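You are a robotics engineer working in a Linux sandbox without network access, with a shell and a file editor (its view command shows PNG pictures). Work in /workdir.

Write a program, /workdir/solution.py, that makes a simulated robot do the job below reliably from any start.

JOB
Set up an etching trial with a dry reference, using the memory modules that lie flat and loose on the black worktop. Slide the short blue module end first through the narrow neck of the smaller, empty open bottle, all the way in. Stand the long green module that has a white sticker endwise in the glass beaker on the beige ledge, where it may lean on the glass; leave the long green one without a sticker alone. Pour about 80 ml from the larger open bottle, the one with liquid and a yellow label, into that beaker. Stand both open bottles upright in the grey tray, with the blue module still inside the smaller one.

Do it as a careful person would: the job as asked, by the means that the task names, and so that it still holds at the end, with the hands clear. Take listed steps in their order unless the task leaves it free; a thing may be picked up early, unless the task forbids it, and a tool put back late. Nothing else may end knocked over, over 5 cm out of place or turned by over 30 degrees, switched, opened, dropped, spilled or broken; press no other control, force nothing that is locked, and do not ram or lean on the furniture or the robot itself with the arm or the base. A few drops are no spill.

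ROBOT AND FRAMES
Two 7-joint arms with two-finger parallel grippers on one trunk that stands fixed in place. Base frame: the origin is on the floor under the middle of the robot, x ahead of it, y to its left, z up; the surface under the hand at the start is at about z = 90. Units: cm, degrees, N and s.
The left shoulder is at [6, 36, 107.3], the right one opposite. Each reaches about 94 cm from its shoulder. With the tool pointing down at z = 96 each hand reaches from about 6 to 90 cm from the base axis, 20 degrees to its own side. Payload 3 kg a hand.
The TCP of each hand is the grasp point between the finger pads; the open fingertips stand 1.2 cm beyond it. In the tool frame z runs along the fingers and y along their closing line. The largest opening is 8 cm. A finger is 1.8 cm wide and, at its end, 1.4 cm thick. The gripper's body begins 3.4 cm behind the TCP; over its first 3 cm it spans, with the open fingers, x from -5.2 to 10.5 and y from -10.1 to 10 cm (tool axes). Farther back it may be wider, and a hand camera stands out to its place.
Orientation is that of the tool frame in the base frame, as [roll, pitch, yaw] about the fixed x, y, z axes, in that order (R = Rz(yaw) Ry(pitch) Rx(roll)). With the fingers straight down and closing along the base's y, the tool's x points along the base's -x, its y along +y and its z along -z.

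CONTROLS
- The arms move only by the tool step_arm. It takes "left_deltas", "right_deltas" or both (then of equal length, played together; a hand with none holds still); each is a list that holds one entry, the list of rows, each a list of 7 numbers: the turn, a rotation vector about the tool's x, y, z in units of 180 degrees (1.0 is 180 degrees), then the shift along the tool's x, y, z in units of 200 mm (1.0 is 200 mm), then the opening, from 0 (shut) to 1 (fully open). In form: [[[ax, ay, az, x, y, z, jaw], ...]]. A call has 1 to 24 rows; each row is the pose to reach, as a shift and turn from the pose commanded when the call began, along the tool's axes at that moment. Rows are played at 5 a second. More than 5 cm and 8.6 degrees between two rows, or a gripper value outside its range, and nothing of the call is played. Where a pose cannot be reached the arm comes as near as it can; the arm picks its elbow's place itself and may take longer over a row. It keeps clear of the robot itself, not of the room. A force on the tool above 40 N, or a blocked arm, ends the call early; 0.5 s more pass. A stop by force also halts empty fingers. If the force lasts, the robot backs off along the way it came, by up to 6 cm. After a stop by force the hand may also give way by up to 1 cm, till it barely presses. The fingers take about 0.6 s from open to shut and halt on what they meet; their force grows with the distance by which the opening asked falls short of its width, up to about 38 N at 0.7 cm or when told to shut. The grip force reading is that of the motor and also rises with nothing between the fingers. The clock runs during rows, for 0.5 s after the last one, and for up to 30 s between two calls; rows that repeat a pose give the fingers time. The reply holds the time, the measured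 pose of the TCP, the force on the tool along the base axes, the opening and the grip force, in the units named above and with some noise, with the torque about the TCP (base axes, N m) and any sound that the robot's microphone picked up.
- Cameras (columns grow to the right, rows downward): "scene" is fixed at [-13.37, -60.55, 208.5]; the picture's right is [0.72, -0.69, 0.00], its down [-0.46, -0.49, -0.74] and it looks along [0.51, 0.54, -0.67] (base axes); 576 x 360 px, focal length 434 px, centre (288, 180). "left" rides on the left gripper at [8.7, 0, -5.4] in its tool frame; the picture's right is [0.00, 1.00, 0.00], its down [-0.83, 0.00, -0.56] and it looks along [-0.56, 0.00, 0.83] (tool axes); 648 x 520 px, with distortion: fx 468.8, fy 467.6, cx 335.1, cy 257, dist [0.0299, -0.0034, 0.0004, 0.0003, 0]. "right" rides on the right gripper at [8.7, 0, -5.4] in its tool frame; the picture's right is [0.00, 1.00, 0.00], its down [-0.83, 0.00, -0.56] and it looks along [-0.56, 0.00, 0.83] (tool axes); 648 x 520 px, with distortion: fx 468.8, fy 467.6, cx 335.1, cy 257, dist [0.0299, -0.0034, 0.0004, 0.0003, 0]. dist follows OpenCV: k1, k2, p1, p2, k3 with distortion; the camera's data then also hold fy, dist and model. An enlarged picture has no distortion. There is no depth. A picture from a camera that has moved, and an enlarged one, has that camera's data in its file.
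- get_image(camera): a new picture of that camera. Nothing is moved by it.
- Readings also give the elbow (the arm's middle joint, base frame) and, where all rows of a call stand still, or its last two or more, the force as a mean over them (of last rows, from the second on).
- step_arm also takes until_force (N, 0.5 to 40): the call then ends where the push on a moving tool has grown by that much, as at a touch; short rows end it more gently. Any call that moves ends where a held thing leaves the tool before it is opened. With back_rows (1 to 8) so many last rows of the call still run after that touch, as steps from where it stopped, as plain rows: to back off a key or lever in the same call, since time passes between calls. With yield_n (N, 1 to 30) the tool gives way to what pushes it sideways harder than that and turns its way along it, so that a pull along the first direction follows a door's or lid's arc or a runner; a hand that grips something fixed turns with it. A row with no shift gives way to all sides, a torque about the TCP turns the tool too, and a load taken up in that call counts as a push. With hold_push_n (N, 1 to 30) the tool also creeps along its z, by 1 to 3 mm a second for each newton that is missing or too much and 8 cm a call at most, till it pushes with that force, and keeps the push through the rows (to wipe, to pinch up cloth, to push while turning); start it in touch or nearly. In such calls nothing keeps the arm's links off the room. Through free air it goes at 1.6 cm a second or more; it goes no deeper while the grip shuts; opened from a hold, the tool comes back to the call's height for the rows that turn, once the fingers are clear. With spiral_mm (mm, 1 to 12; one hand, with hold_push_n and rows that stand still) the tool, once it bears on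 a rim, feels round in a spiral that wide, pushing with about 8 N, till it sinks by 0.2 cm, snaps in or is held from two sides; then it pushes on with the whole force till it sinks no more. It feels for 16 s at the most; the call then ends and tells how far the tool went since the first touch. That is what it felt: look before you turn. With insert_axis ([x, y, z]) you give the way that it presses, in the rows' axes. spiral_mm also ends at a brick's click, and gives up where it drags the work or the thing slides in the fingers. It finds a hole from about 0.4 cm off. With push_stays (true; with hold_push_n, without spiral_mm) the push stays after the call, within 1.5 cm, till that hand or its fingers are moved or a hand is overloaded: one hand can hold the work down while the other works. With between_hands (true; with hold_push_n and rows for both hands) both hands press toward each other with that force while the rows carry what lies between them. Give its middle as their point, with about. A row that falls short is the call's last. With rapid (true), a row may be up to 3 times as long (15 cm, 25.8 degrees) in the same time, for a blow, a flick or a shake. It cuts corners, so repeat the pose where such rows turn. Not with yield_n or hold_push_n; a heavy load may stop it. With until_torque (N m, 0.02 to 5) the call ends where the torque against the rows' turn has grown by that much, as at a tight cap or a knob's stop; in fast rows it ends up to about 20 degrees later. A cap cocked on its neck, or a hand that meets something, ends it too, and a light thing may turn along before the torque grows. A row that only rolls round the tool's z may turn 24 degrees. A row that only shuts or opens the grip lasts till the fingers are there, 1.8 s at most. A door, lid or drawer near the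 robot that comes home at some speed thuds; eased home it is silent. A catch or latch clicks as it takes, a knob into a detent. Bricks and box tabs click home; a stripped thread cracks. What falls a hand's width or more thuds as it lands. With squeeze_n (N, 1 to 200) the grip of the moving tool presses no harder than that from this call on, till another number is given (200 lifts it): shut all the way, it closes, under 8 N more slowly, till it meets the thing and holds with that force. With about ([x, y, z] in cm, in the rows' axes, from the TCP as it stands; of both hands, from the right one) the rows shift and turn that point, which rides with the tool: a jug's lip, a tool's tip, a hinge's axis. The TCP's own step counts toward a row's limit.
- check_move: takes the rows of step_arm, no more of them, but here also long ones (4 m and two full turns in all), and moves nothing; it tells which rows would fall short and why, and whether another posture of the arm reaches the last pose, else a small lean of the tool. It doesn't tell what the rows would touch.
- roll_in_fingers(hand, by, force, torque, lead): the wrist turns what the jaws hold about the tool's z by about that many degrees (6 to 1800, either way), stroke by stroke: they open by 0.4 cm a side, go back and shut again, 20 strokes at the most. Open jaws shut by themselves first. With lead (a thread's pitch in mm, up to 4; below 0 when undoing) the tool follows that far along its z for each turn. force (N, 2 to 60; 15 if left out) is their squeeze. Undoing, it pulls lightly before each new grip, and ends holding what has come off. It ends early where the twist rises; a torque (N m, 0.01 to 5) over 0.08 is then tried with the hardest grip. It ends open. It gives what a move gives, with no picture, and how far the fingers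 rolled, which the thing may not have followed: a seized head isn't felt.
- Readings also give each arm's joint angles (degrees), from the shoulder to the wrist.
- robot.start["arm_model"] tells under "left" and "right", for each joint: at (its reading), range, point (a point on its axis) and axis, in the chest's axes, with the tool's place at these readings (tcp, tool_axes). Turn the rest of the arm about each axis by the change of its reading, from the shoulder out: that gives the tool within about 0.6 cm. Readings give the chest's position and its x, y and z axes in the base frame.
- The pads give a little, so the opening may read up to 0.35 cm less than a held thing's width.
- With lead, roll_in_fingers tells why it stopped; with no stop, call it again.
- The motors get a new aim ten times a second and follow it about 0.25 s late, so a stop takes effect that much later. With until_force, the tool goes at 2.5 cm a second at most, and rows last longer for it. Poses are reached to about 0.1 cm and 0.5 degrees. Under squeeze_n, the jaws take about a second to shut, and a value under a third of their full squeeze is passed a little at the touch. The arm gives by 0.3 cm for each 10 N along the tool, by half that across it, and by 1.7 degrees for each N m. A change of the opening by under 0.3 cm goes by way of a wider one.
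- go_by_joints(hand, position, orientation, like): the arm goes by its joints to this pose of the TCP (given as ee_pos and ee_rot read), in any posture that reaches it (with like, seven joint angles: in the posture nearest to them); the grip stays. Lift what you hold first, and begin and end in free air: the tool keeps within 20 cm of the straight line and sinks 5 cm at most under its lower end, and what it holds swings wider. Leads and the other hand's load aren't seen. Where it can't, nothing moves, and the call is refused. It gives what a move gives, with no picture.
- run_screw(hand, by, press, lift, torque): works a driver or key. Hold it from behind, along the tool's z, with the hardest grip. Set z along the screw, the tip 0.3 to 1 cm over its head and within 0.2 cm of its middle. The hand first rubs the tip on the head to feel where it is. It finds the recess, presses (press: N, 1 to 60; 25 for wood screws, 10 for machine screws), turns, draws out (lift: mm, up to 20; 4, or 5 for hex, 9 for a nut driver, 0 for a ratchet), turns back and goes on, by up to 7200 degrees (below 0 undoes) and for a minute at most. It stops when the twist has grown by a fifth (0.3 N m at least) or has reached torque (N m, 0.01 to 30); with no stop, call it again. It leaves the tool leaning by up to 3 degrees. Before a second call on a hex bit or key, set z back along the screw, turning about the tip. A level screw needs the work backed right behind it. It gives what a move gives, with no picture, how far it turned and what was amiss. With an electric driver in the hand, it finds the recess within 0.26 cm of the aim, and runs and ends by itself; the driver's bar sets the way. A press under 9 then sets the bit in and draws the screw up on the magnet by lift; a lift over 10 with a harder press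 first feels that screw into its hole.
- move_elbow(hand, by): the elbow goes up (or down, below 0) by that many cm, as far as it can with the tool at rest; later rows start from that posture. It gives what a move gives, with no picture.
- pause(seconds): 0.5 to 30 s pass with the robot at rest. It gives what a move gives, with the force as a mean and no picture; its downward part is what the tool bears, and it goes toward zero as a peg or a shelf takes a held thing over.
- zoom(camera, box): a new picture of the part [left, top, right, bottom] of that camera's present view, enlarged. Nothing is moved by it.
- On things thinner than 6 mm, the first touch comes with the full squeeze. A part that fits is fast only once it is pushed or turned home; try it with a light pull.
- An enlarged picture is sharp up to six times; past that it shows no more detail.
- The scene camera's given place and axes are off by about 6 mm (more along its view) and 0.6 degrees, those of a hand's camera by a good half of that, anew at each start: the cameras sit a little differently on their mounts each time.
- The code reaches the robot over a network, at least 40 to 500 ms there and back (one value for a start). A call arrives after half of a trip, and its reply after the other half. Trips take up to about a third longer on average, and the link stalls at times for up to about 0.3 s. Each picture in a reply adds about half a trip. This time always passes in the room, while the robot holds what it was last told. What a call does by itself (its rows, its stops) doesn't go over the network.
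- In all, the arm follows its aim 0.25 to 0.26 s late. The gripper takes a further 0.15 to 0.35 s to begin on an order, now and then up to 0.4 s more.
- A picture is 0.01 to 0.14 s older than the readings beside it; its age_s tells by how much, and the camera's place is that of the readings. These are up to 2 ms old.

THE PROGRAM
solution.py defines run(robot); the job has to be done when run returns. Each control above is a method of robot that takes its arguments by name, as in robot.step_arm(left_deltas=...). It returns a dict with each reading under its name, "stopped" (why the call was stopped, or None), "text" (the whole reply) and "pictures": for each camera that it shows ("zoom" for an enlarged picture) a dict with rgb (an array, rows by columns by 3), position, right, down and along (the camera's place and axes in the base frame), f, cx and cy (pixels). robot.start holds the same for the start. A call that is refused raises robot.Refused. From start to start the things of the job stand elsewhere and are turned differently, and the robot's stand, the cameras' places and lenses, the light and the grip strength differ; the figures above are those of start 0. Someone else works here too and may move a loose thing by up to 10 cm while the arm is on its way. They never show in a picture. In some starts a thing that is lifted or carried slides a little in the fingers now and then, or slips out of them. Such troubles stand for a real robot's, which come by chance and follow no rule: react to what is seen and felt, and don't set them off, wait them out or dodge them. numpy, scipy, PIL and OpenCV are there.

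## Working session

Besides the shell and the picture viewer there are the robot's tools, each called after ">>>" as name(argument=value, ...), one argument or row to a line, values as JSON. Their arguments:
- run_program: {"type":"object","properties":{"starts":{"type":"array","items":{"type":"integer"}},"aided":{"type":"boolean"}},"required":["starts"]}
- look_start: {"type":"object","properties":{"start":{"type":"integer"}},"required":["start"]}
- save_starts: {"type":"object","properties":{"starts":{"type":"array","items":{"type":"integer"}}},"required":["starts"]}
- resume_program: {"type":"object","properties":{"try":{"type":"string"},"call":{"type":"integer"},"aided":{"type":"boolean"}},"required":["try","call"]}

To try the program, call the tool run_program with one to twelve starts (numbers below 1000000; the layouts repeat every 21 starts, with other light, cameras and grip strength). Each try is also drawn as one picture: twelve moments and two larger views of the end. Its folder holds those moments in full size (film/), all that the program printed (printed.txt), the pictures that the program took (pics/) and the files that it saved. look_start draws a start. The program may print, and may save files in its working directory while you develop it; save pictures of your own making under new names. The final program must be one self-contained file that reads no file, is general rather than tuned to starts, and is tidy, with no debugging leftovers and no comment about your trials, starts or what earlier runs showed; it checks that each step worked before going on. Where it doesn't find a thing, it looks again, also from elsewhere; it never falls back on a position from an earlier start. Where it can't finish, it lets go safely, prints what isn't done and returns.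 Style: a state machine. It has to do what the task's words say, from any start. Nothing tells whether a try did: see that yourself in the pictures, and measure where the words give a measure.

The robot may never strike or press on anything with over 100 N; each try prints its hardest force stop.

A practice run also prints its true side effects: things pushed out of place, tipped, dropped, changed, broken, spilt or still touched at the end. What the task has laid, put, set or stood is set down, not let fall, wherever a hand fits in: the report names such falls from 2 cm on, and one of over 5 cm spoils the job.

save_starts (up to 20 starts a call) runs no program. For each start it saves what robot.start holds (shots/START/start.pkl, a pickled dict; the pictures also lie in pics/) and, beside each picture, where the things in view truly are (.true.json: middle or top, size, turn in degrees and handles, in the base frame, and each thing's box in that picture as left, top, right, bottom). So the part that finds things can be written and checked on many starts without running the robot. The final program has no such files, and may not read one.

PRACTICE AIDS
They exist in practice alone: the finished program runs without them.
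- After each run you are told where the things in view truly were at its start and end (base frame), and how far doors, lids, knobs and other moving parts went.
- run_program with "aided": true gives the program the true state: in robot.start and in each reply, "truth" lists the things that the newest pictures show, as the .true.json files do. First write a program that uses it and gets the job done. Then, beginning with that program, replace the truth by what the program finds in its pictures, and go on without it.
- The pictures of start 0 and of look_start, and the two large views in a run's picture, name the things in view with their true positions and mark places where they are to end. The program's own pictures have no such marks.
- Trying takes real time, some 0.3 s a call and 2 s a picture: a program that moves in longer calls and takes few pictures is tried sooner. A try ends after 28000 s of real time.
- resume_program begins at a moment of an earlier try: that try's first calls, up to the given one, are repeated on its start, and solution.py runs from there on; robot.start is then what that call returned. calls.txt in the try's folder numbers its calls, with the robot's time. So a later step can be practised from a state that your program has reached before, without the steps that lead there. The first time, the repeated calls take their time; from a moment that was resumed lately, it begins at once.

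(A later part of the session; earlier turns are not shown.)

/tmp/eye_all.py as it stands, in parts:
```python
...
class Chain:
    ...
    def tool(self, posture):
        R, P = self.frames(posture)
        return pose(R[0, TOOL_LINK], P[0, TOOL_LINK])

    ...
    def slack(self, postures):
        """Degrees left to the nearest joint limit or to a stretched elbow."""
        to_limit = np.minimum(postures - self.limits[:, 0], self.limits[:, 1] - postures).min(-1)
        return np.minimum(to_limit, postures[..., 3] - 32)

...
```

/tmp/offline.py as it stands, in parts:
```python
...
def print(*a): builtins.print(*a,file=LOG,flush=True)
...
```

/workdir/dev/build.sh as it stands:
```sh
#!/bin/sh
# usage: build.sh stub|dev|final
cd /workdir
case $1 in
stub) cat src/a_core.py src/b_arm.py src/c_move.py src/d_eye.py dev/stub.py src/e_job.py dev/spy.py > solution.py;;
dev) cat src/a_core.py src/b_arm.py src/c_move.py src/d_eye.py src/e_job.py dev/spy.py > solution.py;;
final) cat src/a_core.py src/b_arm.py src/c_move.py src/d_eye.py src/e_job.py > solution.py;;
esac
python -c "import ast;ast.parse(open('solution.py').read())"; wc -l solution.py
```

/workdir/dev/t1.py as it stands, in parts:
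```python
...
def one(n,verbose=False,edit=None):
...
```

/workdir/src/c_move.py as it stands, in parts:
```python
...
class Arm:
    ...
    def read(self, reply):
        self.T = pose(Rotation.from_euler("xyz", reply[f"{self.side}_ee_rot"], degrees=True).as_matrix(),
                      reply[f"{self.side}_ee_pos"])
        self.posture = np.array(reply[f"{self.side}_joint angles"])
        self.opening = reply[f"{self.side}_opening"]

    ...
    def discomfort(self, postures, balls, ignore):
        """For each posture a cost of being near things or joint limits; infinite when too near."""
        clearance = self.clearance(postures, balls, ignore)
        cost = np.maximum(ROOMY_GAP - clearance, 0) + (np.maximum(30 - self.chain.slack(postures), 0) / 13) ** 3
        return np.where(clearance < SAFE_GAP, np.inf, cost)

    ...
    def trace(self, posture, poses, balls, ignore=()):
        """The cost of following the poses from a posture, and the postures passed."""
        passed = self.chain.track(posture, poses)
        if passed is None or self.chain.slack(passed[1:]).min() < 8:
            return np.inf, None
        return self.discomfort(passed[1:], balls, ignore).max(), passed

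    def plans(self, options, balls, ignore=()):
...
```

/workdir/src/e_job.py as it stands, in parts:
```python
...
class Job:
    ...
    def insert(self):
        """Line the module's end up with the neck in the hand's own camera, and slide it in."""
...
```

```bash
cd /workdir && sed -n 1,330p src/e_job.py
```

```text
# ---------------------------------------------------------------- grasps and placings

BITE = {"blue": 0.7, "green": 1.1}   # from a module's end to where the fingers' lower corner meets it
MODULE_OPENING = 4.6
LEAN = 20                            # of the green module in the beaker


def camera_at(eye, target, roll):
    """The tool pose whose camera looks from the eye at the target."""
    along = unit(target - eye)
    return pose(spin(along, roll) @ axes(along, (0.01, 1, 0.01)), eye) @ inverse(CAMERA_MOUNT)


def view_options(arm, name, T, earlier=()):
    """Places, away from those of earlier views, where an arm's camera sees a thing past the other arm."""
    centres, radii = arm.other.occupied()
    points, options = apply(T, PATTERNS[name].points), []
    for towards, rise, distance in product(range(0, 360, 30), (35, 50, 65, 80), (36, 52)):
        eye = points.mean(0) + slope(towards, rise) * distance
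        rays = np.linspace(points[::6], eye, 20)[1:]
        hidden = (cdist(rays.reshape(-1, 3), centres) < radii).any(1).reshape(len(rays), -1).any(0).mean()
        if (hidden < 0.6 and slope(towards, rise) @ T[:3, 2] > 0.5
                and all(np.linalg.norm(eye - view.position) > 18 for view in earlier)):
            cost = 8 * hidden + abs(rise - 65) / 20 + distance / 40
            options += [Option(cost, [camera_at(eye, points.mean(0), roll)]) for roll in range(0, 360, 90)]
    return options


def module_grasp(name, module, end, tilt):
    """Fingers on the long edges near one end of a flat module, tilted towards its free end."""
    free = 0 if end > 0 else 180
    rotation = axes(slope(free, tilt - 90), slope(free, tilt))
    corner = -heading(free) * (MODULES[name][0] / 2 - BITE[name]) - UP * 0.1
    return module @ pose(rotation, corner - rotation @ (-FINGER_HALF_WIDTH, 0, FINGER_TIP))


def crowding(room, grasp):
    """The cost of a grasp whose fingers would come down on the module that is to be left alone."""
    if "plain" not in room.things:
        return 0
    tips = [(-FINGER_HALF_WIDTH, side * y, FINGER_TIP) for side in (1, -1) for y in np.arange(1.6, 3.8, 0.5)]
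    return 6 * (thing_distance("plain", apply(inverse(room.things["plain"]) @ grasp, tips)).min() < 0.5)


def end_down(grip, position, facing, lean=0):
    """The tool pose that has a held module's free end at the position, pointing down."""
    end = -np.sign(inverse(grip.pose)[0, 3])
    free_end = grip.pose @ pose(np.diag([end, end, 1]), (end * MODULES[grip.name][0] / 2, 0, 0))
    return pose(axes(slope(facing, -lean), -UP), position) @ inverse(free_end)


def insertion_options(room, grip):
    """The camera is to look along the ledge, so that it sees the rim against a plain ground."""
    rim = room.place("sample") + UP * GLASS["sample"].height
    return [Option(2 * abs(heading(facing)[0]), [end_down(grip, rim + UP * h, facing) for h in (2.5, -4.7)], facing)
            for facing in range(0, 360, 15)]


def standing_options(room, grip, away):
    """The module is to lean about towards the heading given, away from the side that is poured from."""
    floor = room.place("beaker") + UP * GLASS_FLOOR
    options = []
    for facing, side in product(range(0, 360, 15), (1, -1)):
        towards = heading(facing) * side
        off = abs(wrap(bearing(towards) - away))
        if off <= 100:
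            poses = [end_down(grip, floor + UP * 11, facing), end_down(grip, floor + UP * 4, facing),
                     end_down(grip, floor + UP * 0.7 - towards, facing, side * LEAN)]
            options.append(Option((off / 50) ** 2, poses))
    return options


def bottle_grasps(name, bottle, to_pour):
    """Round the body from the side to pour, else round the neck from above."""
    glass, options = GLASS[name], []
    height, short, pitches = (7.0, 0.7, (20, 30, 12)) if to_pour else (glass.height - 1.0, 0, (90, 70, 50))
    for (rank, pitch), yaw in product(enumerate(pitches), range(0, 360, 15 if to_pour else 30)):
        grasp = pose(axes(slope(yaw, -pitch), slope(yaw, 90 - pitch)), bottle + UP * height - heading(yaw) * short)
        above = shifted(grasp, UP * (glass.height - height + 3))
        options.append(Option(rank * 0.7, [shifted(above, UP * 2 - heading(yaw) * 2), above, grasp]))
    return options


def pour_pose(grip, beaker, way, twist, tilt):
    """The tool pose that has the bottle tilted towards a heading, with its lip close over the beaker."""
    bottle, tilting = GLASS[grip.name], spin(heading(way + 90), tilt)
    tilts = (0, 30, 50, 70, 80)
    lip = (beaker + UP * np.interp(tilt, tilts, (16.2, 15.2, 14.2, 12.6, 12.0))
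           - heading(way) * np.interp(tilt, tilts, (7.8, 4.8, 2.7, 1.2, 0.7)))
    foot = lip - tilting @ (heading(way) * bottle.neck + UP * bottle.height)
    turn = spin(UP, way + twist - bearing(inverse(grip.pose)[:3, 2]))
    return pose(tilting @ turn, foot) @ inverse(grip.pose)


def pour_options(room, grip, tool):
    beaker, options = room.place("beaker"), []
    for turn, twist in product(range(-90, 91, 15), range(-90, 91, 30)):
        way = bearing(tool[:3, 2]) + turn - twist
        options.append(Option(abs(turn) / 90 + abs(twist) / 120,
                              [pour_pose(grip, beaker, way, twist, tilt) for tilt in (0, 30, 50, 70, 80, 90, 98)],
                              (way, twist)))
    return options


def setting_options(grip, tool, spots):
    """An upright bottle comes down on one of the spots, each given with its cost."""
    rotation = (tool @ grip.pose)[:3, :3]
    upright = spin(UP, bearing(rotation[:, 0]))
    options = []
    for (cost, spot), turn in product(spots, range(-150, 151, 15)):
        down = pose(spin(UP, turn) @ upright, spot) @ inverse(grip.pose)
        options.append(Option(cost + abs(turn) / 120, [shifted(down, UP * 5.2), shifted(down, UP * 1.2)]))
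    return options


def tray_spots(room, name, arm):
    """A place at each end of the tray; the end on the arm's own side is the first choice."""
    spots = [apply(room.things["tray"], (side * (7.4 - GLASS[name].radius), 0, 0.2)) for side in (1, -1)]
    spots.sort(key=lambda spot: np.linalg.norm(spot - arm.chain.shoulder) - np.linalg.norm(spot - arm.other.chain.shoulder))
    return list(zip((0, 1.5), spots))


def foot_of(name, module):
    """The middle of a module's lower end."""
    return min(apply(module, np.array([(1, 0, 0), (-1, 0, 0)]) * MODULES[name] / 2), key=lambda end: end[2])


def stands_in(room, name, module, glass):
    """Whether a module has its lower end on the floor of a glass."""
    foot = foot_of(name, module) - room.place(glass)
    return np.linalg.norm(foot[:2]) < GLASS[glass].radius and foot[2] < 2


def in_tray(room, name):
    local = apply(inverse(room.things["tray"]), room.place(name))
    return (np.abs(local[:2]) < TRAY[:2] / 2 - GLASS[name].radius).all()


# ---------------------------------------------------------------- the state machine

POUR_ML = 80
NEWTONS_PER_ML = 0.0098
ML_PER_DEGREE = 8.7   # what the large bottle gives for each degree of tilt, once it flows
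TRIES = 6


class State(Enum):
    ORIENT = auto()
    SURVEY = auto()
    PICK_MODULE = auto()
    INSERT = auto()
    STAND = auto()
    PICK_BOTTLE = auto()
    POUR = auto()
    STOW = auto()
    CHECK = auto()
    RECOVER = auto()
    GIVE_UP = auto()
    DONE = auto()


Step = namedtuple("Step", "words thing target pick use")
STEPS = (
    Step("the blue module into the small bottle", "blue", "sample", State.PICK_MODULE, State.INSERT),
    Step("the green module into the beaker", "green", "beaker", State.PICK_MODULE, State.STAND),
    Step(f"{POUR_ML} ml into the beaker", "etchant", "beaker", State.PICK_BOTTLE, State.POUR),
    Step("the large bottle into the tray", "etchant", "tray", State.PICK_BOTTLE, State.STOW),
    Step("the small bottle into the tray", "sample", "tray", State.PICK_BOTTLE, State.STOW),
)


class Job:
    """Each state is a method that does its part, checks it and returns the next state."""

    def __init__(self, robot):
        self.room = Room()
        self.left, self.right = self.arms = [Arm(robot, side, self.room) for side in ("left", "right")]
        self.left.other, self.right.other = self.right, self.left
        self.todo = list(STEPS)
        self.oriented = False
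        self.troubles = Counter()
        self.full_weight = None
        self.poured = 0.0

    def run(self):
        state = State.ORIENT
        while state is not State.DONE:
            try:
                state = getattr(self, state.name.lower())()
            except Trouble as trouble:
                print(f"{state.name}: {trouble}")
                self.troubles[len(self.todo)] += 1
                state = State.RECOVER if self.troubles[len(self.todo)] <= TRIES else State.GIVE_UP

    @property
    def step(self):
        return self.todo[0]

    @property
    def holder(self):
        return next((arm for arm in self.arms if arm.grip), None)

    def step_done(self):
        print(f"Done: {self.todo.pop(0).words}.")
        if not self.todo:
            return State.CHECK
        return self.step.use if self.holder else State.SURVEY

    # ---- looking

    def note(self, name, T):
        """Record where a thing is, and move the module in it along. Returns how far it has moved."""
        shift = T[:3, 3] - self.room.things.get(name, T)[:3, 3]
        if name == "beaker" and STEPS[1] not in self.todo:
            self.room.things["green"] = shifted(self.room.things["green"], shift)
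        self.room.things[name] = T
        return shift

    def look_again(self, name, view, tolerance=1.8):
        """Refine a thing's place from a new picture. Returns the correction, which has to be small."""
        known, T = self.room.things[name], find_near(name, view, self.room)
        if T is None:
            raise Trouble(f"the {name} is not where it was")
        shift = self.note(name, T)
        if np.linalg.norm(shift) > tolerance or (name not in GLASS and gap(known, T)[1] > 8):
            raise Trouble(f"the {name} has been moved")
        return shift

    def watch(self, arm, name):
        """Look again at a thing with the camera of an arm that has been aimed at it."""
        return self.look_again(name, close_view(arm, name, self.room.things[name], 5))

    def note_all(self, names, views):
        """Find things in the pictures, the easier ones first. Returns those that were not seen."""
        missing = []
        for name in sorted(names, key=list(PATTERNS).index):
            T = find(name, views, self.room)
            if T is None:
                missing.append(name)
            else:
                self.note(name, T)
        return missing

    def overview(self):
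        """A picture from high over the ledge with each free hand."""
        x, y = self.room.corner
        inner_first = sorted(self.arms, key=lambda arm: arm.outwards * arm.T[1, 3])
        placed = [arm for arm in inner_first if not arm.grip and self.hover(arm, x - 14, y + 44 + arm.outwards * 22)]
        return [take_view(arm) for arm in placed]

    def hover(self, arm, x, y):
        options = [Option(back / 5 + down / 5, [camera_at(np.array([x - back, y, TABLE + 58 - down]),
                                                          np.array([x, y, TABLE]), roll)])
                   for back, down, roll in product((0, 6, 12), (0, 6), (0, 180))]
        return arm.go(options) is not None

    def observe(self, arm):
        """Aim an arm's camera at the target that the other arm is about to go to."""
        if not arm.go(view_options(arm, self.step.target, self.room.things[self.step.target])):
            raise Trouble(f"there is no view of the {self.step.target}")

    def search(self, name):
        """Look for a thing from other places: where it was, then along the ledge and the worktop."""
        places = [self.room.corner + (dx, dy) for dx in ((8, -16) if name in MODULES else (-16, 8))
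                  for dy in (40, 15, 65, 90)]
        if name in self.room.things:
            places[:0] = [self.room.place(name)[:2]] * 2
        views = []
        for place in places:
            T = pose(position=(*place, TABLE))
            arm = self.holder.other if self.holder else self.by_distance(T[:3, 3])[0]
            if not self.holder:
                arm.other.park()
            if arm.go(view_options(arm, name, T, views)):
                views = [take_view(arm)]
                if not self.note_all([name], views):
                    return
        raise Trouble(f"the {name} was not found")

    def see_standing(self, arm):
        """See that the module just let go stands in its glass, from other places if need be."""
        name, glass = self.step.thing, self.step.target
        foot = foot_of(name, self.room.things[name])
        expected = shifted(self.room.things[name], UP * (TABLE + GLASS_FLOOR - foot[2]))
        views = [take_view(arm)]
        arm.rise()
        while True:
            T = follow_module(name, views[-1], expected, 1.45 * expected[:3, 3] - 0.45 * foot_of(name, expected))
            if T is not None and stands_in(self.room, name, T, glass):
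                self.room.things[name] = T
                return
            if len(views) == 4 or not arm.go(view_options(arm, name, expected, views)):
                raise Trouble(f"the {name} module is not seen standing in the {glass}")
            views.append(close_view(arm, name, expected))

    # ---- handling

    def by_distance(self, point):
        return sorted(self.arms, key=lambda arm: np.linalg.norm(point - arm.chain.shoulder))

    def reach_for(self, options, opening):
        """Bring an arm over the grasp from which the whole step is carried out with most ease."""
        name, choices = self.step.thing, []
        for arm in self.arms:
            arm.park()
        for arm in self.arms:
            least = np.inf
            for rank, plan in enumerate(islice(arm.plans(options, tool_balls(opening), [name]), 40)):
                if least < plan.cost + 1 + rank / 2:
                    break
                thing = self.room.things.pop(name)
                onward = self.placing_plan(arm, plan.postures[-1], Grip(name, inverse(plan.poses[-1]) @ thing))
                self.room.things[name], arm.claimed = thing, arm.claimed[:0]
                if onward:
                    choices.append((plan.cost + onward.cost, arm, plan))
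                    least = min(least, choices[-1][0])
        for _, arm, plan in sorted(choices, key=lambda choice: choice[0]):
            if arm.start_on(plan):
                arm.asked_opening = opening
                return arm, plan.option
        raise Trouble(f"there is no way to take the {name}")

    def placing_plan(self, arm, posture, grip):
        """The best way to bring a held thing to the step's target while the other hand can watch, or None."""
        target, options = self.step.target, self.placing_options(arm, grip, arm.chain.tool(posture))
        if grip.name in MODULES:
            plans = arm.plans(options, tool_balls(MODULES[grip.name][1], grip), [target])
        else:
```

```bash
cd /workdir && sed -n 330,600p src/e_job.py; cat dev/spy.py; cat dev/t1.py
```

```text
        else:
            plans = arm.carry_plans(posture, options, grip)
        for plan in islice(plans, 4):
            arm.claim(plan)
            if self.step.use is State.INSERT or any(arm.other.plans(
                    view_options(arm.other, target, self.room.things[target]), arm.other.balls())):
                return plan
        return None

    def approach(self):
        """Plan the held thing's way, bring a module over the target, and aim the other camera. Returns arm and plan."""
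        arm = self.holder
        arm.other.park()
        if arm.grip.name in MODULES:
            arm.rise()
        plan = self.placing_plan(arm, arm.posture, arm.grip)
        if not plan or (arm.grip.name in MODULES and not arm.start_on(plan)):
            self.put_back(arm)
            raise Trouble(f"there is no way to the {self.step.target} with this grasp")
        if self.step.use is not State.INSERT:
            self.observe(arm.other)
        return arm, plan

    def placing_options(self, arm, grip, tool):
        use = self.step.use
        if use is State.INSERT:
            return insertion_options(self.room, grip)
        if use is State.STAND:
            return standing_options(self.room, grip, bearing(self.room.place("beaker") - self.left.chain.shoulder))
        if use is State.POUR:
            return pour_options(self.room, grip, tool)
        return setting_options(grip, tool, tray_spots(self.room, grip.name, arm))

    def carry(self, arm, plan):
        """Carry a bottle while the other hand's camera watches the target. Returns the target's correction."""
        target = self.step.target
        shift = self.watch(arm.other, target)
        path = densify([arm.T] + plan.poses, 1, 4)[1:]
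        for leg in np.array_split(path, int(np.ceil(len(path) / 18))):
            arm.follow([shifted(T, shift) for T in leg], speed=6, turn_rate=20)
            shift = shift + self.watch(arm.other, target)
        return shift

    def set_down(self, arm, poses, opening):
        """Lower what is held till it stands, let go and draw the fingers off."""
        if poses:
            arm.follow(poses, speed=4, until_force=4)
        if not arm.feel(-UP * 2.5, 2.5):
            raise Trouble(f"the {arm.grip.name} found nothing to stand on")
        arm.release(opening)
        arm.follow([shifted(arm.T, UP * 4)], speed=4)

    def let_go(self, arm):
        """Open the fingers that a thing has slipped from; it is expected below them."""
        name, T = arm.grip.name, arm.T @ arm.grip.pose
        arm.grip = None
        if arm.opening > 2:   # a bottle that has slid down may hang by its neck
            arm.feel(UP * (TABLE - T[2, 3]), 2.5)
        arm.set_opening(FULL_OPENING)
        self.room.things[name] = pose(arm.origin[:3, :3], (*T[:2, 3], arm.origin[2, 3]))

    def put_back(self, arm):
        """Set what an arm holds down where it was taken from or, a bottle, on a free spot of the ledge."""
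        if arm.grip.name in MODULES:
            option = arm.go([Option(0, [shifted(arm.origin @ inverse(arm.grip.pose), UP)])])
        else:
            below = (arm.T @ arm.grip.pose)[:3, 3] * (1, 1, 0) + UP * TABLE
            spots = [arm.origin[:3, 3], below] + [below + heading(a) * 10 for a in range(0, 360, 45)]
            spots = [(np.linalg.norm(spot - below) / 10, spot) for spot in spots
                     if 5 < self.room.corner[0] - spot[0] < LEDGE_DEPTH - 5]
            plan = next(arm.carry_plans(arm.posture, setting_options(arm.grip, arm.T, spots), arm.grip), None)
            option = plan and plan.option
            if plan:
                arm.follow(plan.poses, speed=6, turn_rate=20)
        if not option:
            raise Trouble(f"there is no way to put the {arm.grip.name} back")
        self.set_down(arm, option.poses, min(FULL_OPENING, arm.opening + 3))
        arm.rise()

    # ---- states

    def orient(self):
        """Find how each camera sits on its hand, and where the hood is."""
        views = []
        for x, y in ((40, 24), (38, 34), (46, 14), (40, 4)):
            for arm in self.arms:
                if arm.lens is None:
                    calibrate(arm)
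            if all(arm.lens for arm in self.arms):
                views += [take_view(arm) for arm in self.arms]
                corner = find_corner(views)
                if corner is not None:
                    self.room.corner, self.oriented = corner, True
                    return State.SURVEY
            for arm in self.arms:
                self.hover(arm, x, y * arm.outwards)
        raise Trouble("the ledge was not found")

    def survey(self):
        """See where everything is now; search for what the next step needs."""
        names = {"tray", *GLASS, self.step.thing} | ({"plain"} if self.step.thing == "green" else set())
        if self.holder:
            names.remove(self.holder.grip.name)
        for name in self.note_all(names, self.overview()):
            if name in (self.step.thing, self.step.target) or (name in GLASS and name not in self.room.things):
                self.search(name)
        return self.step.use if self.holder else self.step.pick

    def pick_module(self):
        name = self.step.thing
        module, options = self.room.things[name], []
        for end, tilt in product((1, -1), range(25, 51, 5)):
            grasp = module_grasp(name, module, end, tilt)
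            cost = abs(tilt - 45) / 10 + crowding(self.room, grasp)
            options.append(Option(cost, [shifted(grasp, UP * 10), grasp], (end, tilt)))
        arm, option = self.reach_for(options, MODULE_OPENING)
        for height in (3, 0.6):
            self.look_again(name, take_view(arm))
            arm.follow([shifted(module_grasp(name, self.room.things[name], *option.note), UP * height)])
        if not arm.feel(-UP * 1.4, 2.0, 0.04):
            raise Trouble(f"nothing was felt beside the {name} module")
        arm.take(name, MODULES[name][1])
        arm.follow([shifted(arm.T, UP * 2)], speed=2)
        arm.grip = find_in_hand(arm, take_view(arm))
        return self.step.use

    def insert(self):
        """Line the module's end up with the neck in the hand's own camera, and slide it in."""
        arm, (_, option, *_) = self.approach()
        arm.follow(option.poses[:1])
        for height in (1.0,) + (0.5,) * 9:
            view = take_view(arm)
            arm.grip = find_in_hand(arm, view)
            self.look_again("sample", view)
            aim = end_down(arm.grip, self.room.place("sample") + UP * (GLASS["sample"].height + height), option.note)
            error = (aim - arm.T)[:3, 3] @ (arm.T @ arm.grip.pose)[:3, :3]
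            print("  error", error, gap(aim, arm.T)[1])
            if (np.abs(error) < (0.2, 0.06, 0.2)).all() and gap(aim, arm.T)[1] < 2:
                arm.feel(-UP * 5.8, 1.5, 0.06)
                if aim[2, 3] - arm.T[2, 3] > 4.2:
                    break
                arm.follow([shifted(arm.T, UP * (aim - arm.T)[2, 3])], speed=3)
            else:
                arm.follow([aim], speed=3)
        else:
            raise Trouble("the blue module does not go through the neck")
        arm.release(MODULE_OPENING)
        arm.follow([shifted(arm.T, UP * 3)], speed=3)
        self.see_standing(arm)
        del self.room.things["blue"]
        return self.step_done()

    def stand(self):
        """Lower the module onto the beaker's floor, already leaning, while the other hand watches the beaker."""
        arm, plan = self.approach()
        way, shift = [T @ arm.grip.pose for T in plan.option.poses], np.zeros(3)
        for leg in (way[:1], way[1:2], way[2:]):
            arm.grip = find_in_hand(arm, take_view(arm))
            shift = shift + self.watch(arm.other, "beaker")
            arm.follow([shifted(T, shift) @ inverse(arm.grip.pose) for T in leg], speed=4, until_force=4)
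        self.set_down(arm, [], MODULE_OPENING)
        self.see_standing(arm)
        return self.step_done()

    def pick_bottle(self):
        name, to_pour = self.step.thing, self.step.use is State.POUR
        arm, option = self.reach_for(bottle_grasps(name, self.room.place(name), to_pour), FULL_OPENING)
        arm.follow(option.poses[:1])
        shift = self.look_again(name, take_view(arm))
        arm.follow([shifted(option.poses[1], shift)], speed=4)
        shift = shift + self.look_again(name, take_view(arm))
        arm.follow([shifted(T, shift) for T in option.poses[1:]], speed=4, until_force=4)
        arm.take(name, 2 * (GLASS[name].radius if to_pour else GLASS[name].neck))
        arm.follow([shifted(arm.T, UP * 2)], speed=2)
        arm.check_grip()
        return self.step.use

    def pour(self):
        """Tilt in steps, and weigh after each what has left the bottle."""
        if self.full_weight is None:
            self.full_weight = np.mean([self.holder.weigh(30) for _ in range(2)])
        arm, plan = self.approach()
        self.carry(arm, plan)

        def tilted(*tilts):
            return [pour_pose(arm.grip, self.room.place("beaker"), *plan.option.note, tilt) for tilt in tilts]

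        try:
            arm.follow(tilted(0, 30, 50, 70), speed=6, turn_rate=15)
            self.watch(arm.other, "beaker")
            tilt = 86.5
            while tilt < 98:
                arm.follow(tilted(tilt), turn_rate=8)
                arm.weigh(5)
                self.poured = (self.full_weight - arm.weigh(30)) / NEWTONS_PER_ML
                print(f"At {tilt:.1f} degrees {self.poured:.0f} ml have been poured.")
                close_view(arm.other, "beaker", self.room.things["beaker"], 6)
                if self.poured > POUR_ML - 6:
                    break
                tilt += min(POUR_ML - self.poured, 45) / ML_PER_DEGREE
        finally:
            arm.follow(tilted(80, 70, 50, 30, 0), speed=8, turn_rate=20)
        if self.poured <= POUR_ML - 6:
            raise Trouble(f"only {self.poured:.0f} ml came out")
        return self.step_done()

    def stow(self):
        name = self.step.thing
        arm, plan = self.approach()
        shift = self.carry(arm, plan)
        self.set_down(arm, [shifted(T, shift) for T in plan.option.poses], FULL_OPENING)
        arm.rise()
        self.look_again(name, take_view(arm))
        if not in_tray(self.room, name):
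            raise Trouble(f"the {name} bottle does not stand in the tray")
        return self.step_done()

    def check(self):
        """With the hands clear, see that it all still holds."""
        for name in self.note_all({"tray", *GLASS}, self.overview()):
            self.search(name)
        self.todo = [step for step in STEPS if step.use is State.STOW and not in_tray(self.room, step.thing)]
        if self.todo:
            raise Trouble("a bottle is no longer in the tray")
        print("The job is done.")
        return State.DONE

    def recover(self):
        """Open a hand that has lost its load, get the hands up, and look anew."""
        for arm in self.arms:
            if arm.has_lost_grip():
                self.let_go(arm)
            if not (arm.grip and arm.grip.name in GLASS):
                arm.rise()
        if self.troubles[len(self.todo)] >= TRIES:
            return State.GIVE_UP
        if not self.oriented:
            return State.ORIENT
        return State.SURVEY if self.todo else State.CHECK

    def give_up(self):
        try:
            if self.holder:
                self.put_back(self.holder)
        except Trouble as trouble:
            print(f"The hand could not be emptied: {trouble}")
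        print("Not done:", "; ".join(step.words for step in self.todo) or "the last check")
        return State.DONE


def run(robot):
    Job(robot).run()


import pickle, time, sys, builtins, traceback, os
OFFLINE='solution.py' not in sys._getframe().f_code.co_filename
LOG=sys.stdout if OFFLINE else open('log.txt','w')
def print(*a): builtins.print(*a,file=LOG,flush=True)
np.set_printoptions(precision=2, suppress=True, linewidth=200)
SPY=None; JOB=None; STATE=['']
class Spy:
    def __init__(s, robot): s.r=robot; s.start=robot.start; s.Refused=robot.Refused; s.n=0; s.truth={}; s.note(robot.start); s.t0=time.time()
    def note(s,r):
        t=r.get('truth') or []
        if isinstance(t,dict): t=t['things']
        for x in t:
            if 'centre' in x and 'size' in x:
                n=x['name']
                if n=='memory module':
                    if x['size'][1]<3.1:
                        if x['tilt']<45: s.truth['plain']=x
                        continue
                    if x['tilt']==90 and x['yaw']==-116: continue
                s.truth[n]=x
    def __getattr__(s,name):
        def f(**k):
            t=time.time(); s.n+=1
            try: r=getattr(s.r,name)(**k)
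            except s.Refused as e:
                s.n-=1; print('  REFUSED',name,k.get('hand'),np.round(k.get('position',0),1),np.round(k.get('like',0)),e); raise
            s.note(r)
            h='left' if ('left_deltas' in k or k.get('hand')=='left') else 'right'
            ex={a:b for a,b in k.items() if a not in('left_deltas','right_deltas','position','orientation','like','hand')}
            if name=='pause': print(' ',s.n,name,ex,'t',r['clock'],'L',r['left_mean force'],r['left_opening'],'R',r['right_mean force'],r['right_opening'],'real %.1f'%(time.time()-t))
            elif 'clock' in r: print(' ',s.n,name[:4],h[0],ex or '','t',r['clock'],'STOP '+r['stopped'] if r['stopped'] else '',r[h+'_ee_pos'],'F',r[h+'_contact_force'],'open',r[h+'_opening'],'q',np.round(r[h+'_joint angles']).astype(int).tolist(),[l for l in r['text'].split('\n') if 'sound' in l or 'hear' in l or 'short' in l] or '')
            else:
                side=k['camera']; arm=getattr(JOB,side); STATE[1:]=[name[0]]; p=dict(r['pictures'][side if name=='get_image' else 'zoom'])
                if not OFFLINE:
                    p.update(T={a.side:a.T for a in JOB.arms},q={a.side:a.posture for a in JOB.arms},side=side,opening=arm.opening,truth=dict(s.truth),state=STATE[0],
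                         grips={a.side:a.grip and tuple(a.grip) for a in JOB.arms},things=dict(JOB.room.things),corner=JOB.room.corner,left=len(JOB.todo),mount=arm.mount_error)
                    os.makedirs('v',exist_ok=True); fn='v/%03d_%s_%s%s'%(s.n,STATE[0],side[0],'z'*(name=='zoom')); cv2.imwrite(fn+'.png',p.pop('rgb')[...,::-1]); pickle.dump(p,open(fn+'.pkl','wb'))
                print(' ',s.n,name,side)
            return r
        return f
def snap(arm): return arm.robot.get_image(camera=arm.side)
def _wrap(name):
    f=getattr(Job,name)
    def g(self):
        STATE[0]=name; print('==',name,'real %.0f'%(time.time()-SPY.t0)); return f(self)
    setattr(Job,name,g)
for _s in State:
    if _s is not State.DONE: _wrap(_s.name.lower())
def run(robot):
    global SPY,JOB
    SPY=Spy(robot); JOB=Job(SPY)
    try: JOB.run()
    except Exception: print(traceback.format_exc())
    print('END real %.0f'%(time.time()-SPY.t0))
import sys,time,io,contextlib; sys.path.insert(0,'/workdir/dev')
from fake import Fake
import numpy as np
src=''.join(open('/workdir/'+f).read() for f in 'src/a_core.py src/b_arm.py src/c_move.py src/d_eye.py dev/stub.py src/e_job.py dev/spy.py'.split())
open('/tmp/offline.py','w').write(src)
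def load():
    ns={}; exec(compile(src,'/tmp/offline.py','exec'),ns); return ns
def one(n,verbose=False,edit=None):
    ns=load(); out=[]; full=[]
    def pr(*a):
        l=' '.join(str(x) for x in a); full.append(l)
        if l.startswith('=='):
            if a[1] not in('survey','orient','check'): out.append('|'+a[1][:2])
        elif 'POSTURE' in l: pass
        elif not l.startswith(' ') and not l.startswith('Done') and not l.startswith('At '): out.append('<'+l[-200:]+'>')
    ns['print']=pr
    claim=ns['Arm'].claim
    def cl(self,plan):
        if len(plan.option.poses)>1 and (self.grip or sys._getframe(1).f_code.co_name=='start_on') and not (self.grip and self.grip.name in ns['MODULES'] and sys._getframe(1).f_code.co_name!='start_on'):
            T=plan.option.poses[-1 if ns['STATE'][0]!='pour' else 0]; c=self.clearance(plan.postures,self.balls(),['sample','beaker','etchant']).min()
            h=(plan.poses[0]@self.grip.pose)[2,3]-90 if self.grip and self.grip.name in ns['GLASS'] else None
            out.append('%s c%.1f y%d p%d%s%s s%d'%(self.side[0],plan.cost,ns['bearing'](T[:3,2] if T[2,2]>-.99 else T[:3,0]),np.degrees(np.arcsin(-T[2,2].clip(-1,1))).round(),' tw%d'%plan.option.note[1] if ns['STATE'][0]=='pour' else '',' h%.0f'%h if h else '',self.chain.slack(plan.postures).min()))
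        claim(self,plan)
    ns['Arm'].claim=cl
    f=Fake(ns,n)
    if edit: edit(f)
    ns['run'](f)
    print(n,' '.join(out),'go',sum('go_b' in l for l in full))
    if verbose: print('\n'.join(full))
    return ns
if __name__=='__main__':
    for n in sys.argv[1:]:
        if n!='v': one(int(n),'v' in sys.argv)
```

```bash
cd /workdir && cat dev/stub.py dev/fake.py; export OMP_NUM_THREADS=1; (timeout 500 python dev/t1.py 17 3 > /tmp/a.txt 2>&1 &) ; timeout 500 python dev/t1.py 9 10 > /tmp/b.txt 2>&1; sleep 20; cat /tmp/a.txt /tmp/b.txt
```

```text
NAMES=dict(blue='laptop memory module',green='memory module',sample='sample bottle',etchant='etchant bottle',beaker='lab beaker',tray='laptop tray',plain='plain')
class SView: pass
def take_view(arm,*a):
    v=SView(); v.position=(arm.T@CAMERA_MOUNT)[:3,3]; v.arm=arm; return v
def calibrate(arm): arm.lens=True
def true_pose(name):
    if name=='plain': return pose(spin(UP,-99),[*(find_corner(0)+(10.1,42.2)),90.1])
    t=SPY.truth[NAMES[name]]; c=np.array(t['centre'],float)
    if name in GLASS: return pose(position=[c[0],c[1],t['foot_top_z'][0]])
    if name=='tray': return pose(spin(UP,t['yaw']),[c[0],c[1],TABLE])
    return pose(spin(UP,t['yaw']),c)
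def find_corner(views): return np.array(SPY.truth['column stand']['centre'][:2])-[98.9,21.9]+[63.2,-43.5]
def find(name,views,room): return true_pose(name)
def find_near(name,view,room): return true_pose(name)
def follow_module(name,view,expected,pivot):
    if name=='green' and not view.arm.grip:
        up=expected[:3,3]-foot_of(name,expected); R=pose(spin(np.cross(UP,up),8)); A=pose(position=pivot)
        return shifted(A@R@inverse(A)@expected,-UP*0.55)
    return expected
"""Kinematic stand-in for the robot, for checking plans offline."""
import pickle, json, numpy as np
from scipy.spatial.transform import Rotation
class Fake:
    class Refused(Exception): pass
    def __init__(s,ns,start,jitter=None):
        s.ns=ns; s.start=pickle.load(open(f'/workdir/shots/{start}/start.pkl','rb'))
        s.things=[]
        for c in ('scene','left','right'):
            t=json.load(open(f'/workdir/shots/{start}/pics/000_{c}.true.json')); s.things+=t['things'] if isinstance(t,dict) else t
        s.start['truth']=s.things
        s.chain={h:ns['Chain'](s.start,h) for h in('left','right')}; s.q={h:np.array(s.start[h+'_joint angles']) for h in s.chain}; s.open={h:8. for h in s.chain}; s.t=0; s.poured=0
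    def reply(s,stopped=None):
        r=dict(stopped=stopped,text='',clock=round(s.t,1))
        for h in s.chain:
            T=s.chain[h].tool(s.q[h]); r.update({h+'_ee_pos':T[:3,3].round(2).tolist(),h+'_ee_rot':Rotation.from_matrix(T[:3,:3]).as_euler('xyz',degrees=True).tolist(),h+'_joint angles':s.q[h].tolist(),h+'_opening':s.open[h],h+'_contact_force':[0,0,0],h+'_mean force':[0,0,-3.4+s.poured*.0098],h+'_grasp_force':0})
        return r
    def go_by_joints(s,hand,like,**k): s.q[hand]=np.array(like); s.t+=2; return s.reply()
    def pause(s,seconds): s.t+=seconds; return s.reply()
    def get_image(s,camera): return dict(pictures={camera:{}})
    def step_arm(s,**k):
        job=s.ns['JOB']; stopped=None
        for h in s.chain:
            if h+'_deltas' in k:
                rows=k[h+'_deltas'][0]; assert 1<=len(rows)<=24; T=s.chain[h].tool(s.q[h]); P=[T@s.ns['pose'](Rotation.from_rotvec(np.array(r[:3])*np.pi).as_matrix(),np.array(r[3:6])*20) for r in rows]
                for A,B in zip([T]+P,P):
                    d,a=s.ns['gap'](A,B); assert d<=5 and a<=8.6,(d,a)
                if k.get('until_force') in (2.0,2.5): P=P[:11]; stopped='touch'
                q=s.chain[h].track(s.q[h],P); assert q is not None,'stall'; s.q[h]=q[-1]; s.t+=len(rows)/5+.5
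                arm=getattr(job,h)
                if rows[-1][6]>0:
                    s.open[h]=rows[-1][6]*8
                    for n in ('etchant','sample'):
                        if n in job.room.things:
                            t=s.ns['SPY'].truth[s.ns['NAMES'][n]]; t['centre'][:2]=job.room.place(n)[:2].tolist()
                elif not arm.grip: s.open[h]={'blue':2.9,'green':3.05}.get(job.step.thing,7.0 if job.step.use.name=='POUR' else 3.9)
                else:
                    if arm.grip.name=='etchant': s.poured=max(s.poured,(np.degrees(np.arccos(min(1,(P[-1]@arm.grip.pose)[2,2])))-81.8)*8.7)
        return s.reply(stopped)
17 |pi l c2.9 y72 p45 s30 |in l c1.2 y-90 p45 s56 |pi l c4.8 y81 p60 s19 |st l c2.9 y-15 p50 s20 <y", line 29, in step_arm
    q=s.chain[h].track(s.q[h],P); assert q is not None,'stall'; s.q[h]=q[-1]; s.t+=len(rows)/5+.5
                                         ^^^^^^^^^^^^^
AssertionError: stall
> <END real 10> go 30
3 |pi l c3.0 y72 p45 s26 |in l c1.2 y-90 p45 s53 |pi r c3.1 y81 p45 s39 |st r c3.0 y-15 p65 s24 |pi l c1.5 y-120 p20 s37 |po l c2.9 y-119 p20 tw-30 h2 s27 |st l c5.0 y90 p20 h12 s58 |pi l c1.7 y-59 p90 s32 |st l c4.5 y-60 p90 h2 s34 <The job is done.> <END real 89> go 88
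9 |pi r c3.5 y72 p45 s40 |in r c3.1 y119 p45 s28 |pi r c3.0 y81 p45 s43 |st r c2.6 y-29 p65 s15 |pi l c1.2 y59 p20 s31 |po l c3.9 y-15 p20 tw60 h2 s23 |st l c2.9 y0 p20 h6 s21 |pi l c1.2 y-59 p90 s29 |st l c4.1 y-60 p90 h6 s31 <The job is done.> <END real 69> go 92
10 |pi l c3.0 y72 p45 s30 |in l c1.2 y-90 p45 s55 |pi r c3.7 y81 p45 s39 |st r c3.0 y-14 p65 s17 |pi l c1.3 y-149 p20 s45 |po l c2.9 y-150 p20 tw-30 h2 s21 |st l c4.7 y-164 p20 h16 s58 |pi r c1.4 y-120 p90 s20 |st r c2.7 y-119 p90 h2 s26 <The job is done.> <END real 35> go 66
```

```bash
cd /workdir && export OMP_NUM_THREADS=1; timeout 500 python dev/t1.py 17 v 2>&1 | tail -50 | cut -c1-220
```

```text
== pick_module real 3
  35 go_b l  t 78.3  [45.59, 53.25, 128.6] F [0, 0, 0] open 4.6 q [31, -9, -50, 91, -3, 116, -16] 
  36 go_b l  t 80.3  [32.97, 68.14, 127.3] F [0, 0, 0] open 4.6 q [2, -32, -37, 113, -19, 94, -32] 
  37 go_b r  t 82.3  [35.67, -53.99, 145.55] F [0, 0, 0] open 8.0 q [4, -47, -20, 109, -8, 84, -101] 
  38 go_b r  t 84.3  [32.97, -68.2, 127.3] F [0, 0, 0] open 8.0 q [-13, -28, -28, 113, -12, 92, -83] 
  39 go_b l  t 86.3  [61.1, 37.49, 128.73] F [0, 0, 0] open 4.6 q [35, -9, -33, 99, -6, 78, -55] 
  40 go_b l  t 88.3  [56.97, -11.31, 123.91] F [0, 0, 0] open 4.6 q [68, 14, -29, 84, 7, 62, -78] 
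  41 go_b l  t 90.3  [64.21, -4.29, 107.28] F [0, 0, 0] open 4.6 q [60, 50, -36, 52, -1, 97, -67] 
  42 step l  t 92.2  [64.25, -4.32, 94.59] F [0, 0, 0] open 4.6 q [62, 53, -34, 66, 0, 82, -63] 
  43 step l  t 93.3  [64.26, -4.31, 92.19] F [0, 0, 0] open 4.6 q [62, 54, -34, 67, 1, 80, -62] 
  44 step l {'until_force': 2.0} t 98.6 STOP touch [64.26, -4.31, 91.76] F [0, 0, 0] open 4.6 q [62, 54, -34, 67, 1, 79, -62] 
  45 step l  t 99.7  [64.26, -4.31, 91.76] F [0, 0, 0] open 3.05 q [62, 54, -34, 67, 1, 79, -62] 
  46 step l  t 101.4  [64.26, -4.31, 93.76] F [0, 0, 0] open 3.05 q [62, 53, -34, 66, 0, 81, -63] 
== stand real 7
  47 step l  t 103.5  [64.25, -4.31, 108.56] F [0, 0, 0] open 3.05 q [59, 50, -36, 48, -1, 100, -68] 
  48 go_b l  t 105.5  [56.07, -17.35, 120.73] F [0, 0, 0] open 3.05 q [71, 20, -31, 82, 15, 58, -81] 
  49 go_b l  t 107.5  [62.92, 8.41, 123.18] F [0, 0, 0] open 3.05 q [42, -7, -17, 118, 41, 31, -76] 
  50 go_b l  t 109.5  [52.91, 35.83, 117.75] F [0, 0, 0] open 3.05 q [12, -34, -4, 154, 67, 4, -72] 
  51 go_b r  t 111.5  [33.81, -28.05, 143.31] F [0, 0, 0] open 8.0 q [0, -44, 15, 106, -10, 102, -33] 
  52 go_b r  t 113.5  [45.95, 0.19, 125.22] F [0, 0, 0] open 8.0 q [-4, -13, 30, 111, 47, 78, 5] 
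  53 go_b r  t 115.5  [54.53, 11.25, 111.73] F [0, 0, 0] open 8.0 q [-9, 18, 46, 116, 105, 55, 43] 
Traceback (most recent call last):
  File "/tmp/offline.py", line 1736, in run
    try: JOB.run()
         ~~~~~~~^^
  File "/tmp/offline.py", line 1292, in run
    state = getattr(self, state.name.lower())()
  File "/tmp/offline.py", line 1729, in g
    STATE[0]=name; print('==',name,'real %.0f'%(time.time()-SPY.t0)); return f(self)
                                                                             ~^^^^^^
  File "/tmp/offline.py", line 1590, in stand
    arm.follow([shifted(T, shift) @ inverse(arm.grip.pose) for T in leg], speed=4, until_force=4)
    ~~~~~~~~~~^^^^^^^^^^^^^^^^^^^^^^^^^^^^^^^^^^^^^^^^^^^^^^^^^^^^^^^^^^^^^^^^^^^^^^^^^^^^^^^^^^^
  File "/tmp/offline.py", line 579, in follow
    self.check(self.play([path[part[0] - 1 + round(s * len(part))] for s in share], **extras))
               ~~~~~~~~~^^^^^^^^^^^^^^^^^^^^^^^^^^^^^^^^^^^^^^^^^^^^^^^^^^^^^^^^^^^^^^^^^^^^^
  File "/tmp/offline.py", line 570, in play
    return self.call("step_arm", **{f"{self.side}_deltas": [rows]}, **extras)
           ~~~~~~~~~^^^^^^^^^^^^^^^^^^^^^^^^^^^^^^^^^^^^^^^^^^^^^^^^^^^^^^^^^
  File "/tmp/offline.py", line 359, in call
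    reply = getattr(self.robot, control)(**arguments)
  File "/tmp/offline.py", line 1708, in f
    try: r=getattr(s.r,name)(**k)
           ~~~~~~~~~~~~~~~~~^^^^^
  File "/workdir/dev/fake.py", line 29, in step_arm
    q=s.chain[h].track(s.q[h],P); assert q is not None,'stall'; s.q[h]=q[-1]; s.t+=len(rows)/5+.5
                                         ^^^^^^^^^^^^^
AssertionError: stall

END real 9
```

```bash
cd /workdir && export OMP_NUM_THREADS=1; cat > /tmp/d1.py <<'E'
import sys; sys.path.insert(0,'/workdir/dev')
import t1, numpy as np
ns=t1.one(17)
job=ns['JOB']; arm=job.left
print(arm.chain.limits)
print(arm.posture, arm.T)
print(arm.claimed)
for q in arm.claimed: print(arm.chain.tool(q)[:3,3], arm.chain.slack(q))
print(job.room.things['beaker'][:3,3])
E
timeout 300 python /tmp/d1.py | cut -c1-200 | tail -30
```

```text
17 |pi l c2.9 y72 p45 s30 |in l c1.2 y-90 p45 s56 |pi l c4.8 y81 p60 s19 |st l c2.9 y-15 p50 s20 <y", line 29, in step_arm
    q=s.chain[h].track(s.q[h],P); assert q is not None,'stall'; s.q[h]=q[-1]; s.t+=len(rows)/5+.5
                                         ^^^^^^^^^^^^^
AssertionError: stall
> <END real 9> go 30
[[-164.  164.]
 [ -58.   99.]
 [-164.  164.]
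 [   6.  174.]
 [-164.  164.]
 [ -33.  179.]
 [-209.  119.]]
[ 11.64 -34.15  -3.52 153.96  66.7    4.34 -71.59] [[ -0.5    0.25   0.83  52.91]
 [  0.13   0.97  -0.22  35.83]
 [ -0.85   0.    -0.52 117.75]
 [  0.     0.     0.     1.  ]]
[[  11.64  -34.15   -3.52  153.96   66.7     4.34  -71.59]
 [  12.18  -26.81   -4.77  149.    113.13    5.36 -118.57]
 [   5.89  -18.7    -0.21  147.77  124.84    8.88 -130.57]
 [   3.28  -11.88    4.99  149.72   66.51    5.65  -71.  ]]
[ 52.91  35.83 117.75] 20.037621491473118
[ 53.13  35.92 111.75] 24.99541172055831
[ 53.83  35.73 105.89] 26.229345242186866
[ 56.2   35.07 102.95] 24.27631442738749
[54.6 35.5 90. ]
```

```bash
cd /workdir && python - <<'E'
p='src/c_move.py'; s=open(p).read()
s=s.replace('''        return self.discomfort(passed[1:], balls, ignore).max(), passed
''','''        whirl = np.abs(np.diff(passed, axis=0)).max()   # large near a singular posture
        return self.discomfort(passed[1:], balls, ignore).max() + max(0, whirl - 8) / 2, passed
''')
open(p,'w').write(s)
E
export OMP_NUM_THREADS=1; (timeout 560 python dev/t1.py 17 0 1 2 4 5 6 7 8 > /tmp/a.txt 2>&1 &) ; timeout 560 python dev/t1.py 11 12 13 14 15 16 18 19 20 > /tmp/b.txt 2>&1; sleep 15; cat /tmp/a.txt /tmp/b.txt
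```

```text
17 |pi l c2.9 y72 p45 s30 |in l c1.2 y-90 p45 s56 |pi l c5.0 y81 p55 s12 |st l c3.6 y-45 p55 s23 |pi l c1.0 y105 p20 s47 |po l c3.0 y90 p20 tw30 h2 s48 l c3.1 y60 p20 tw0 h2 s27 |st l c2.9 y59 p20 h6 s46 |pi r c2.3 y-59 p70 s34 |st r c3.1 y-29 p70 h2 s38 <The job is done.> <END real 37> go 74
0 |pi r c3.9 y72 p45 s31 |in r c2.0 y-89 p45 s28 |pi r c3.8 y81 p45 s38 |st r c2.7 y-14 p65 s22 |pi r c1.5 y-14 p20 s58 |po r c2.5 y-14 p20 tw0 h2 s48 |st r c3.4 y-59 p20 h6 s22 |pi r c0.7 y-120 p90 s50 |st r c4.4 y-135 p90 h2 s23 <The job is done.> <END real 32> go 62
1 |pi r c2.7 y72 p45 s40 |in r c3.1 y-90 p45 s28 |pi r c3.0 y81 p45 s43 |st r c4.1 y29 p65 s39 |pi r c2.8 y44 p30 s34 |po r c3.2 y15 p30 tw30 h2 s34 |st r c2.9 y-29 p30 h6 s27 |pi l c1.2 y119 p90 s57 |st l c5.2 y119 p90 h16 s18 <The job is done.> <END real 68> go 96
2 |pi l c4.4 y72 p60 s16 |in l c1.3 y-90 p30 s58 |pi r c3.5 y81 p50 s38 |st r c3.7 y14 p60 s16 |pi l c2.8 y59 p20 s18 |po l c2.9 y60 p20 tw0 h2 s29 |st l c3.8 y-30 p20 h2 s41 |pi l c1.1 y29 p90 s32 |st l c5.5 y15 p90 h12 s62 <The job is done.> <END real 65> go 84
4 |pi r c2.8 y72 p45 s37 |in r c2.6 y89 p45 s19 |pi r c2.9 y81 p45 s43 |st r c3.0 y0 p65 s21 |pi l c1.9 y90 p20 s37 |po l c2.9 y60 p20 tw0 h2 s46 |st l c3.3 y104 p20 h6 s41 |pi l c1.1 y-30 p90 s59 |st l c4.2 y-45 p90 h6 s49 <The job is done.> <END real 55> go 73
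5 |pi l c2.9 y72 p45 s30 |in l c1.4 y-90 p45 s42 |pi r c3.6 y81 p45 s39 |st r c2.8 y-29 p65 s15 |pi l c1.1 y-165 p20 s49 |po l c4.5 y-90 p20 tw30 h2 s19 |st l c3.3 y-119 p20 h2 s23 |pi r c1.6 y-59 p90 s17 |st r c2.4 y-59 p90 h2 s52 <The job is done.> <END real 50> go 68
6 |pi r c3.5 y72 p45 s31 |in r c2.2 y-89 p45 s29 |pi r c3.9 y81 p50 s34 |st r c5.1 y45 p60 s31 |pi l c1.5 y45 p20 s27 |po l c2.6 y44 p20 tw0 h2 s40 |st l c2.8 y44 p20 h2 s53 |pi r c0.9 y0 p90 s27 |st r c2.6 y-15 p90 h2 s58 <The job is done.> <END real 33> go 51
7 |pi l c4.2 y72 p55 s14 |in l c1.2 y-90 p35 s68 |pi r c4.3 y81 p55 s28 |st r c3.2 y-14 p55 s23 |pi l c1.0 y-120 p20 s39 |po l c2.9 y-120 p20 tw-30 h2 s16 |st l c6.1 y165 p20 h12 s47 |pi l c1.2 y-30 p90 s36 |st l c5.8 y120 p90 h16 s27 <The job is done.> <END real 46> go 78
8 |pi l c3.3 y72 p45 s29 |in l c1.3 y-90 p45 s55 |pi r c3.7 y81 p45 s39 |st r c3.0 y-14 p65 s15 |pi l c0.8 y119 p20 s35 |po l c4.9 y60 p20 tw0 h12 s56 |st l c3.1 y60 p20 h6 s34 |pi r c1.2 y29 p90 s25 |st r c2.7 y44 p90 h2 s37 <The job is done.> <END real 54> go 70
11 |pi r c2.8 y72 p45 s30 |in r c2.1 y90 p45 s32 |pi l c3.3 y81 p45 s24 |st l c3.7 y-60 p65 s15 |pi r c1.5 y29 p20 s44 |po r c3.0 y15 p20 tw0 h2 s26 |st r c3.2 y-14 p20 h6 s25 |pi l c1.5 y150 p90 s37 |st l c3.7 y135 p90 h2 s15 <The job is done.> <END real 53> go 77
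12 |pi l c2.9 y72 p45 s26 |in l c1.2 y-90 p45 s51 |pi r c3.5 y81 p40 s45 |st r c4.7 y134 p30 s53 |pi l c1.2 y-149 p20 s42 |po l c3.5 y179 p20 tw-60 h2 s29 |st l c4.6 y-179 p20 h16 s58 |pi l c3.3 y-30 p70 s48 |st l c4.8 y14 p70 h2 s37 <The job is done.> <END real 76> go 91
13 |pi l c4.0 y72 p55 s15 |in l c1.3 y-90 p35 s46 |pi r c3.0 y81 p45 s33 |st r c3.0 y0 p65 s20 |pi r c2.3 y-14 p20 s53 |po r c3.2 y-44 p20 tw30 h2 s24 |st r c4.1 y-60 p20 h12 s54 |pi l c1.3 y180 p90 s27 |st l c5.6 y45 p90 h16 s26 <The job is done.> <END real 65> go 79
14 |pi r c3.5 y72 p45 s31 |in r c1.9 y90 p45 s22 |pi r c3.7 y81 p45 s38 |st r c2.6 y-14 p65 s24 |pi l c1.8 y-165 p20 s47 |po l c3.4 y-120 p20 tw-30 h2 s16 |st l c3.1 y-104 p20 h6 s26 |pi r c1.1 y29 p90 s32 |st r c3.0 y44 p90 h6 s32 <The job is done.> <END real 37> go 61
15 |pi r c2.8 y72 p45 s35 |in r c4.1 y-105 p45 s22 |pi r c3.0 y81 p45 s40 |st r c2.8 y-15 p65 s22 |pi r c1.8 y-14 p20 s61 |po r c2.8 y-29 p20 tw0 h2 s36 |st r c3.2 y-74 p20 h6 s29 |pi l c1.9 y-59 p70 s27 |st l c4.5 y-59 p70 h16 s27 <The job is done.> <END real 39> go 64
16 |pi r c3.4 y72 p45 s35 |in r c2.3 y-89 p45 s28 |pi r c3.1 y81 p45 s39 |st r c2.9 y-29 p65 s22 |pi r c1.4 y0 p20 s52 |po r c2.6 y0 p20 tw0 h2 s26 |st r c3.3 y-29 p20 h6 s21 |pi r c0.7 y-120 p90 s39 |st r c5.9 y-119 p90 h16 s34 <The job is done.> <END real 30> go 60
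18 |pi l c4.4 y72 p60 s20 |in l c1.9 y-75 p30 s53 |pi r c4.5 y81 p60 s23 |st r c3.5 y-44 p50 s17 |pi l c0.9 y90 p20 s32 |po l c3.3 y30 p20 tw0 h2 s45 |st l c2.9 y14 p20 h6 s43 |pi r c0.8 y-120 p90 s38 |st r c4.1 y-119 p90 h2 s13 <The job is done.> <END real 39> go 77
19 |pi l c3.9 y72 p55 s14 |in l c1.2 y-90 p35 s50 |pi r c2.9 y81 p45 s34 |st r c2.7 y-15 p65 s15 |pi l c1.4 y-120 p20 s45 |po l c2.9 y-119 p20 tw-30 h2 s22 |st l c4.0 y-119 p20 h12 s27 |pi r c1.9 y150 p90 s15 |st r c3.3 y134 p90 h2 s21 <The job is done.> <END real 40> go 73
20 |pi l c4.5 y72 p60 s15 |in l c1.4 y-90 p30 s53 |pi r c3.0 y81 p45 s43 |st r c3.1 y0 p65 s19 |pi l c1.1 y180 p20 s32 |po l c3.6 y-135 p20 tw-30 h2 s19 |st l c5.4 y135 p20 h12 s51 |pi r c1.7 y119 p90 s16 |st r c3.5 y120 p90 h2 s19 <The job is done.> <END real 79> go 84
```

```bash
cd /workdir && dev/build.sh dev && rm -rf old/src_016 && cp -r src old/src_016
```

```text
1718 solution.py
```

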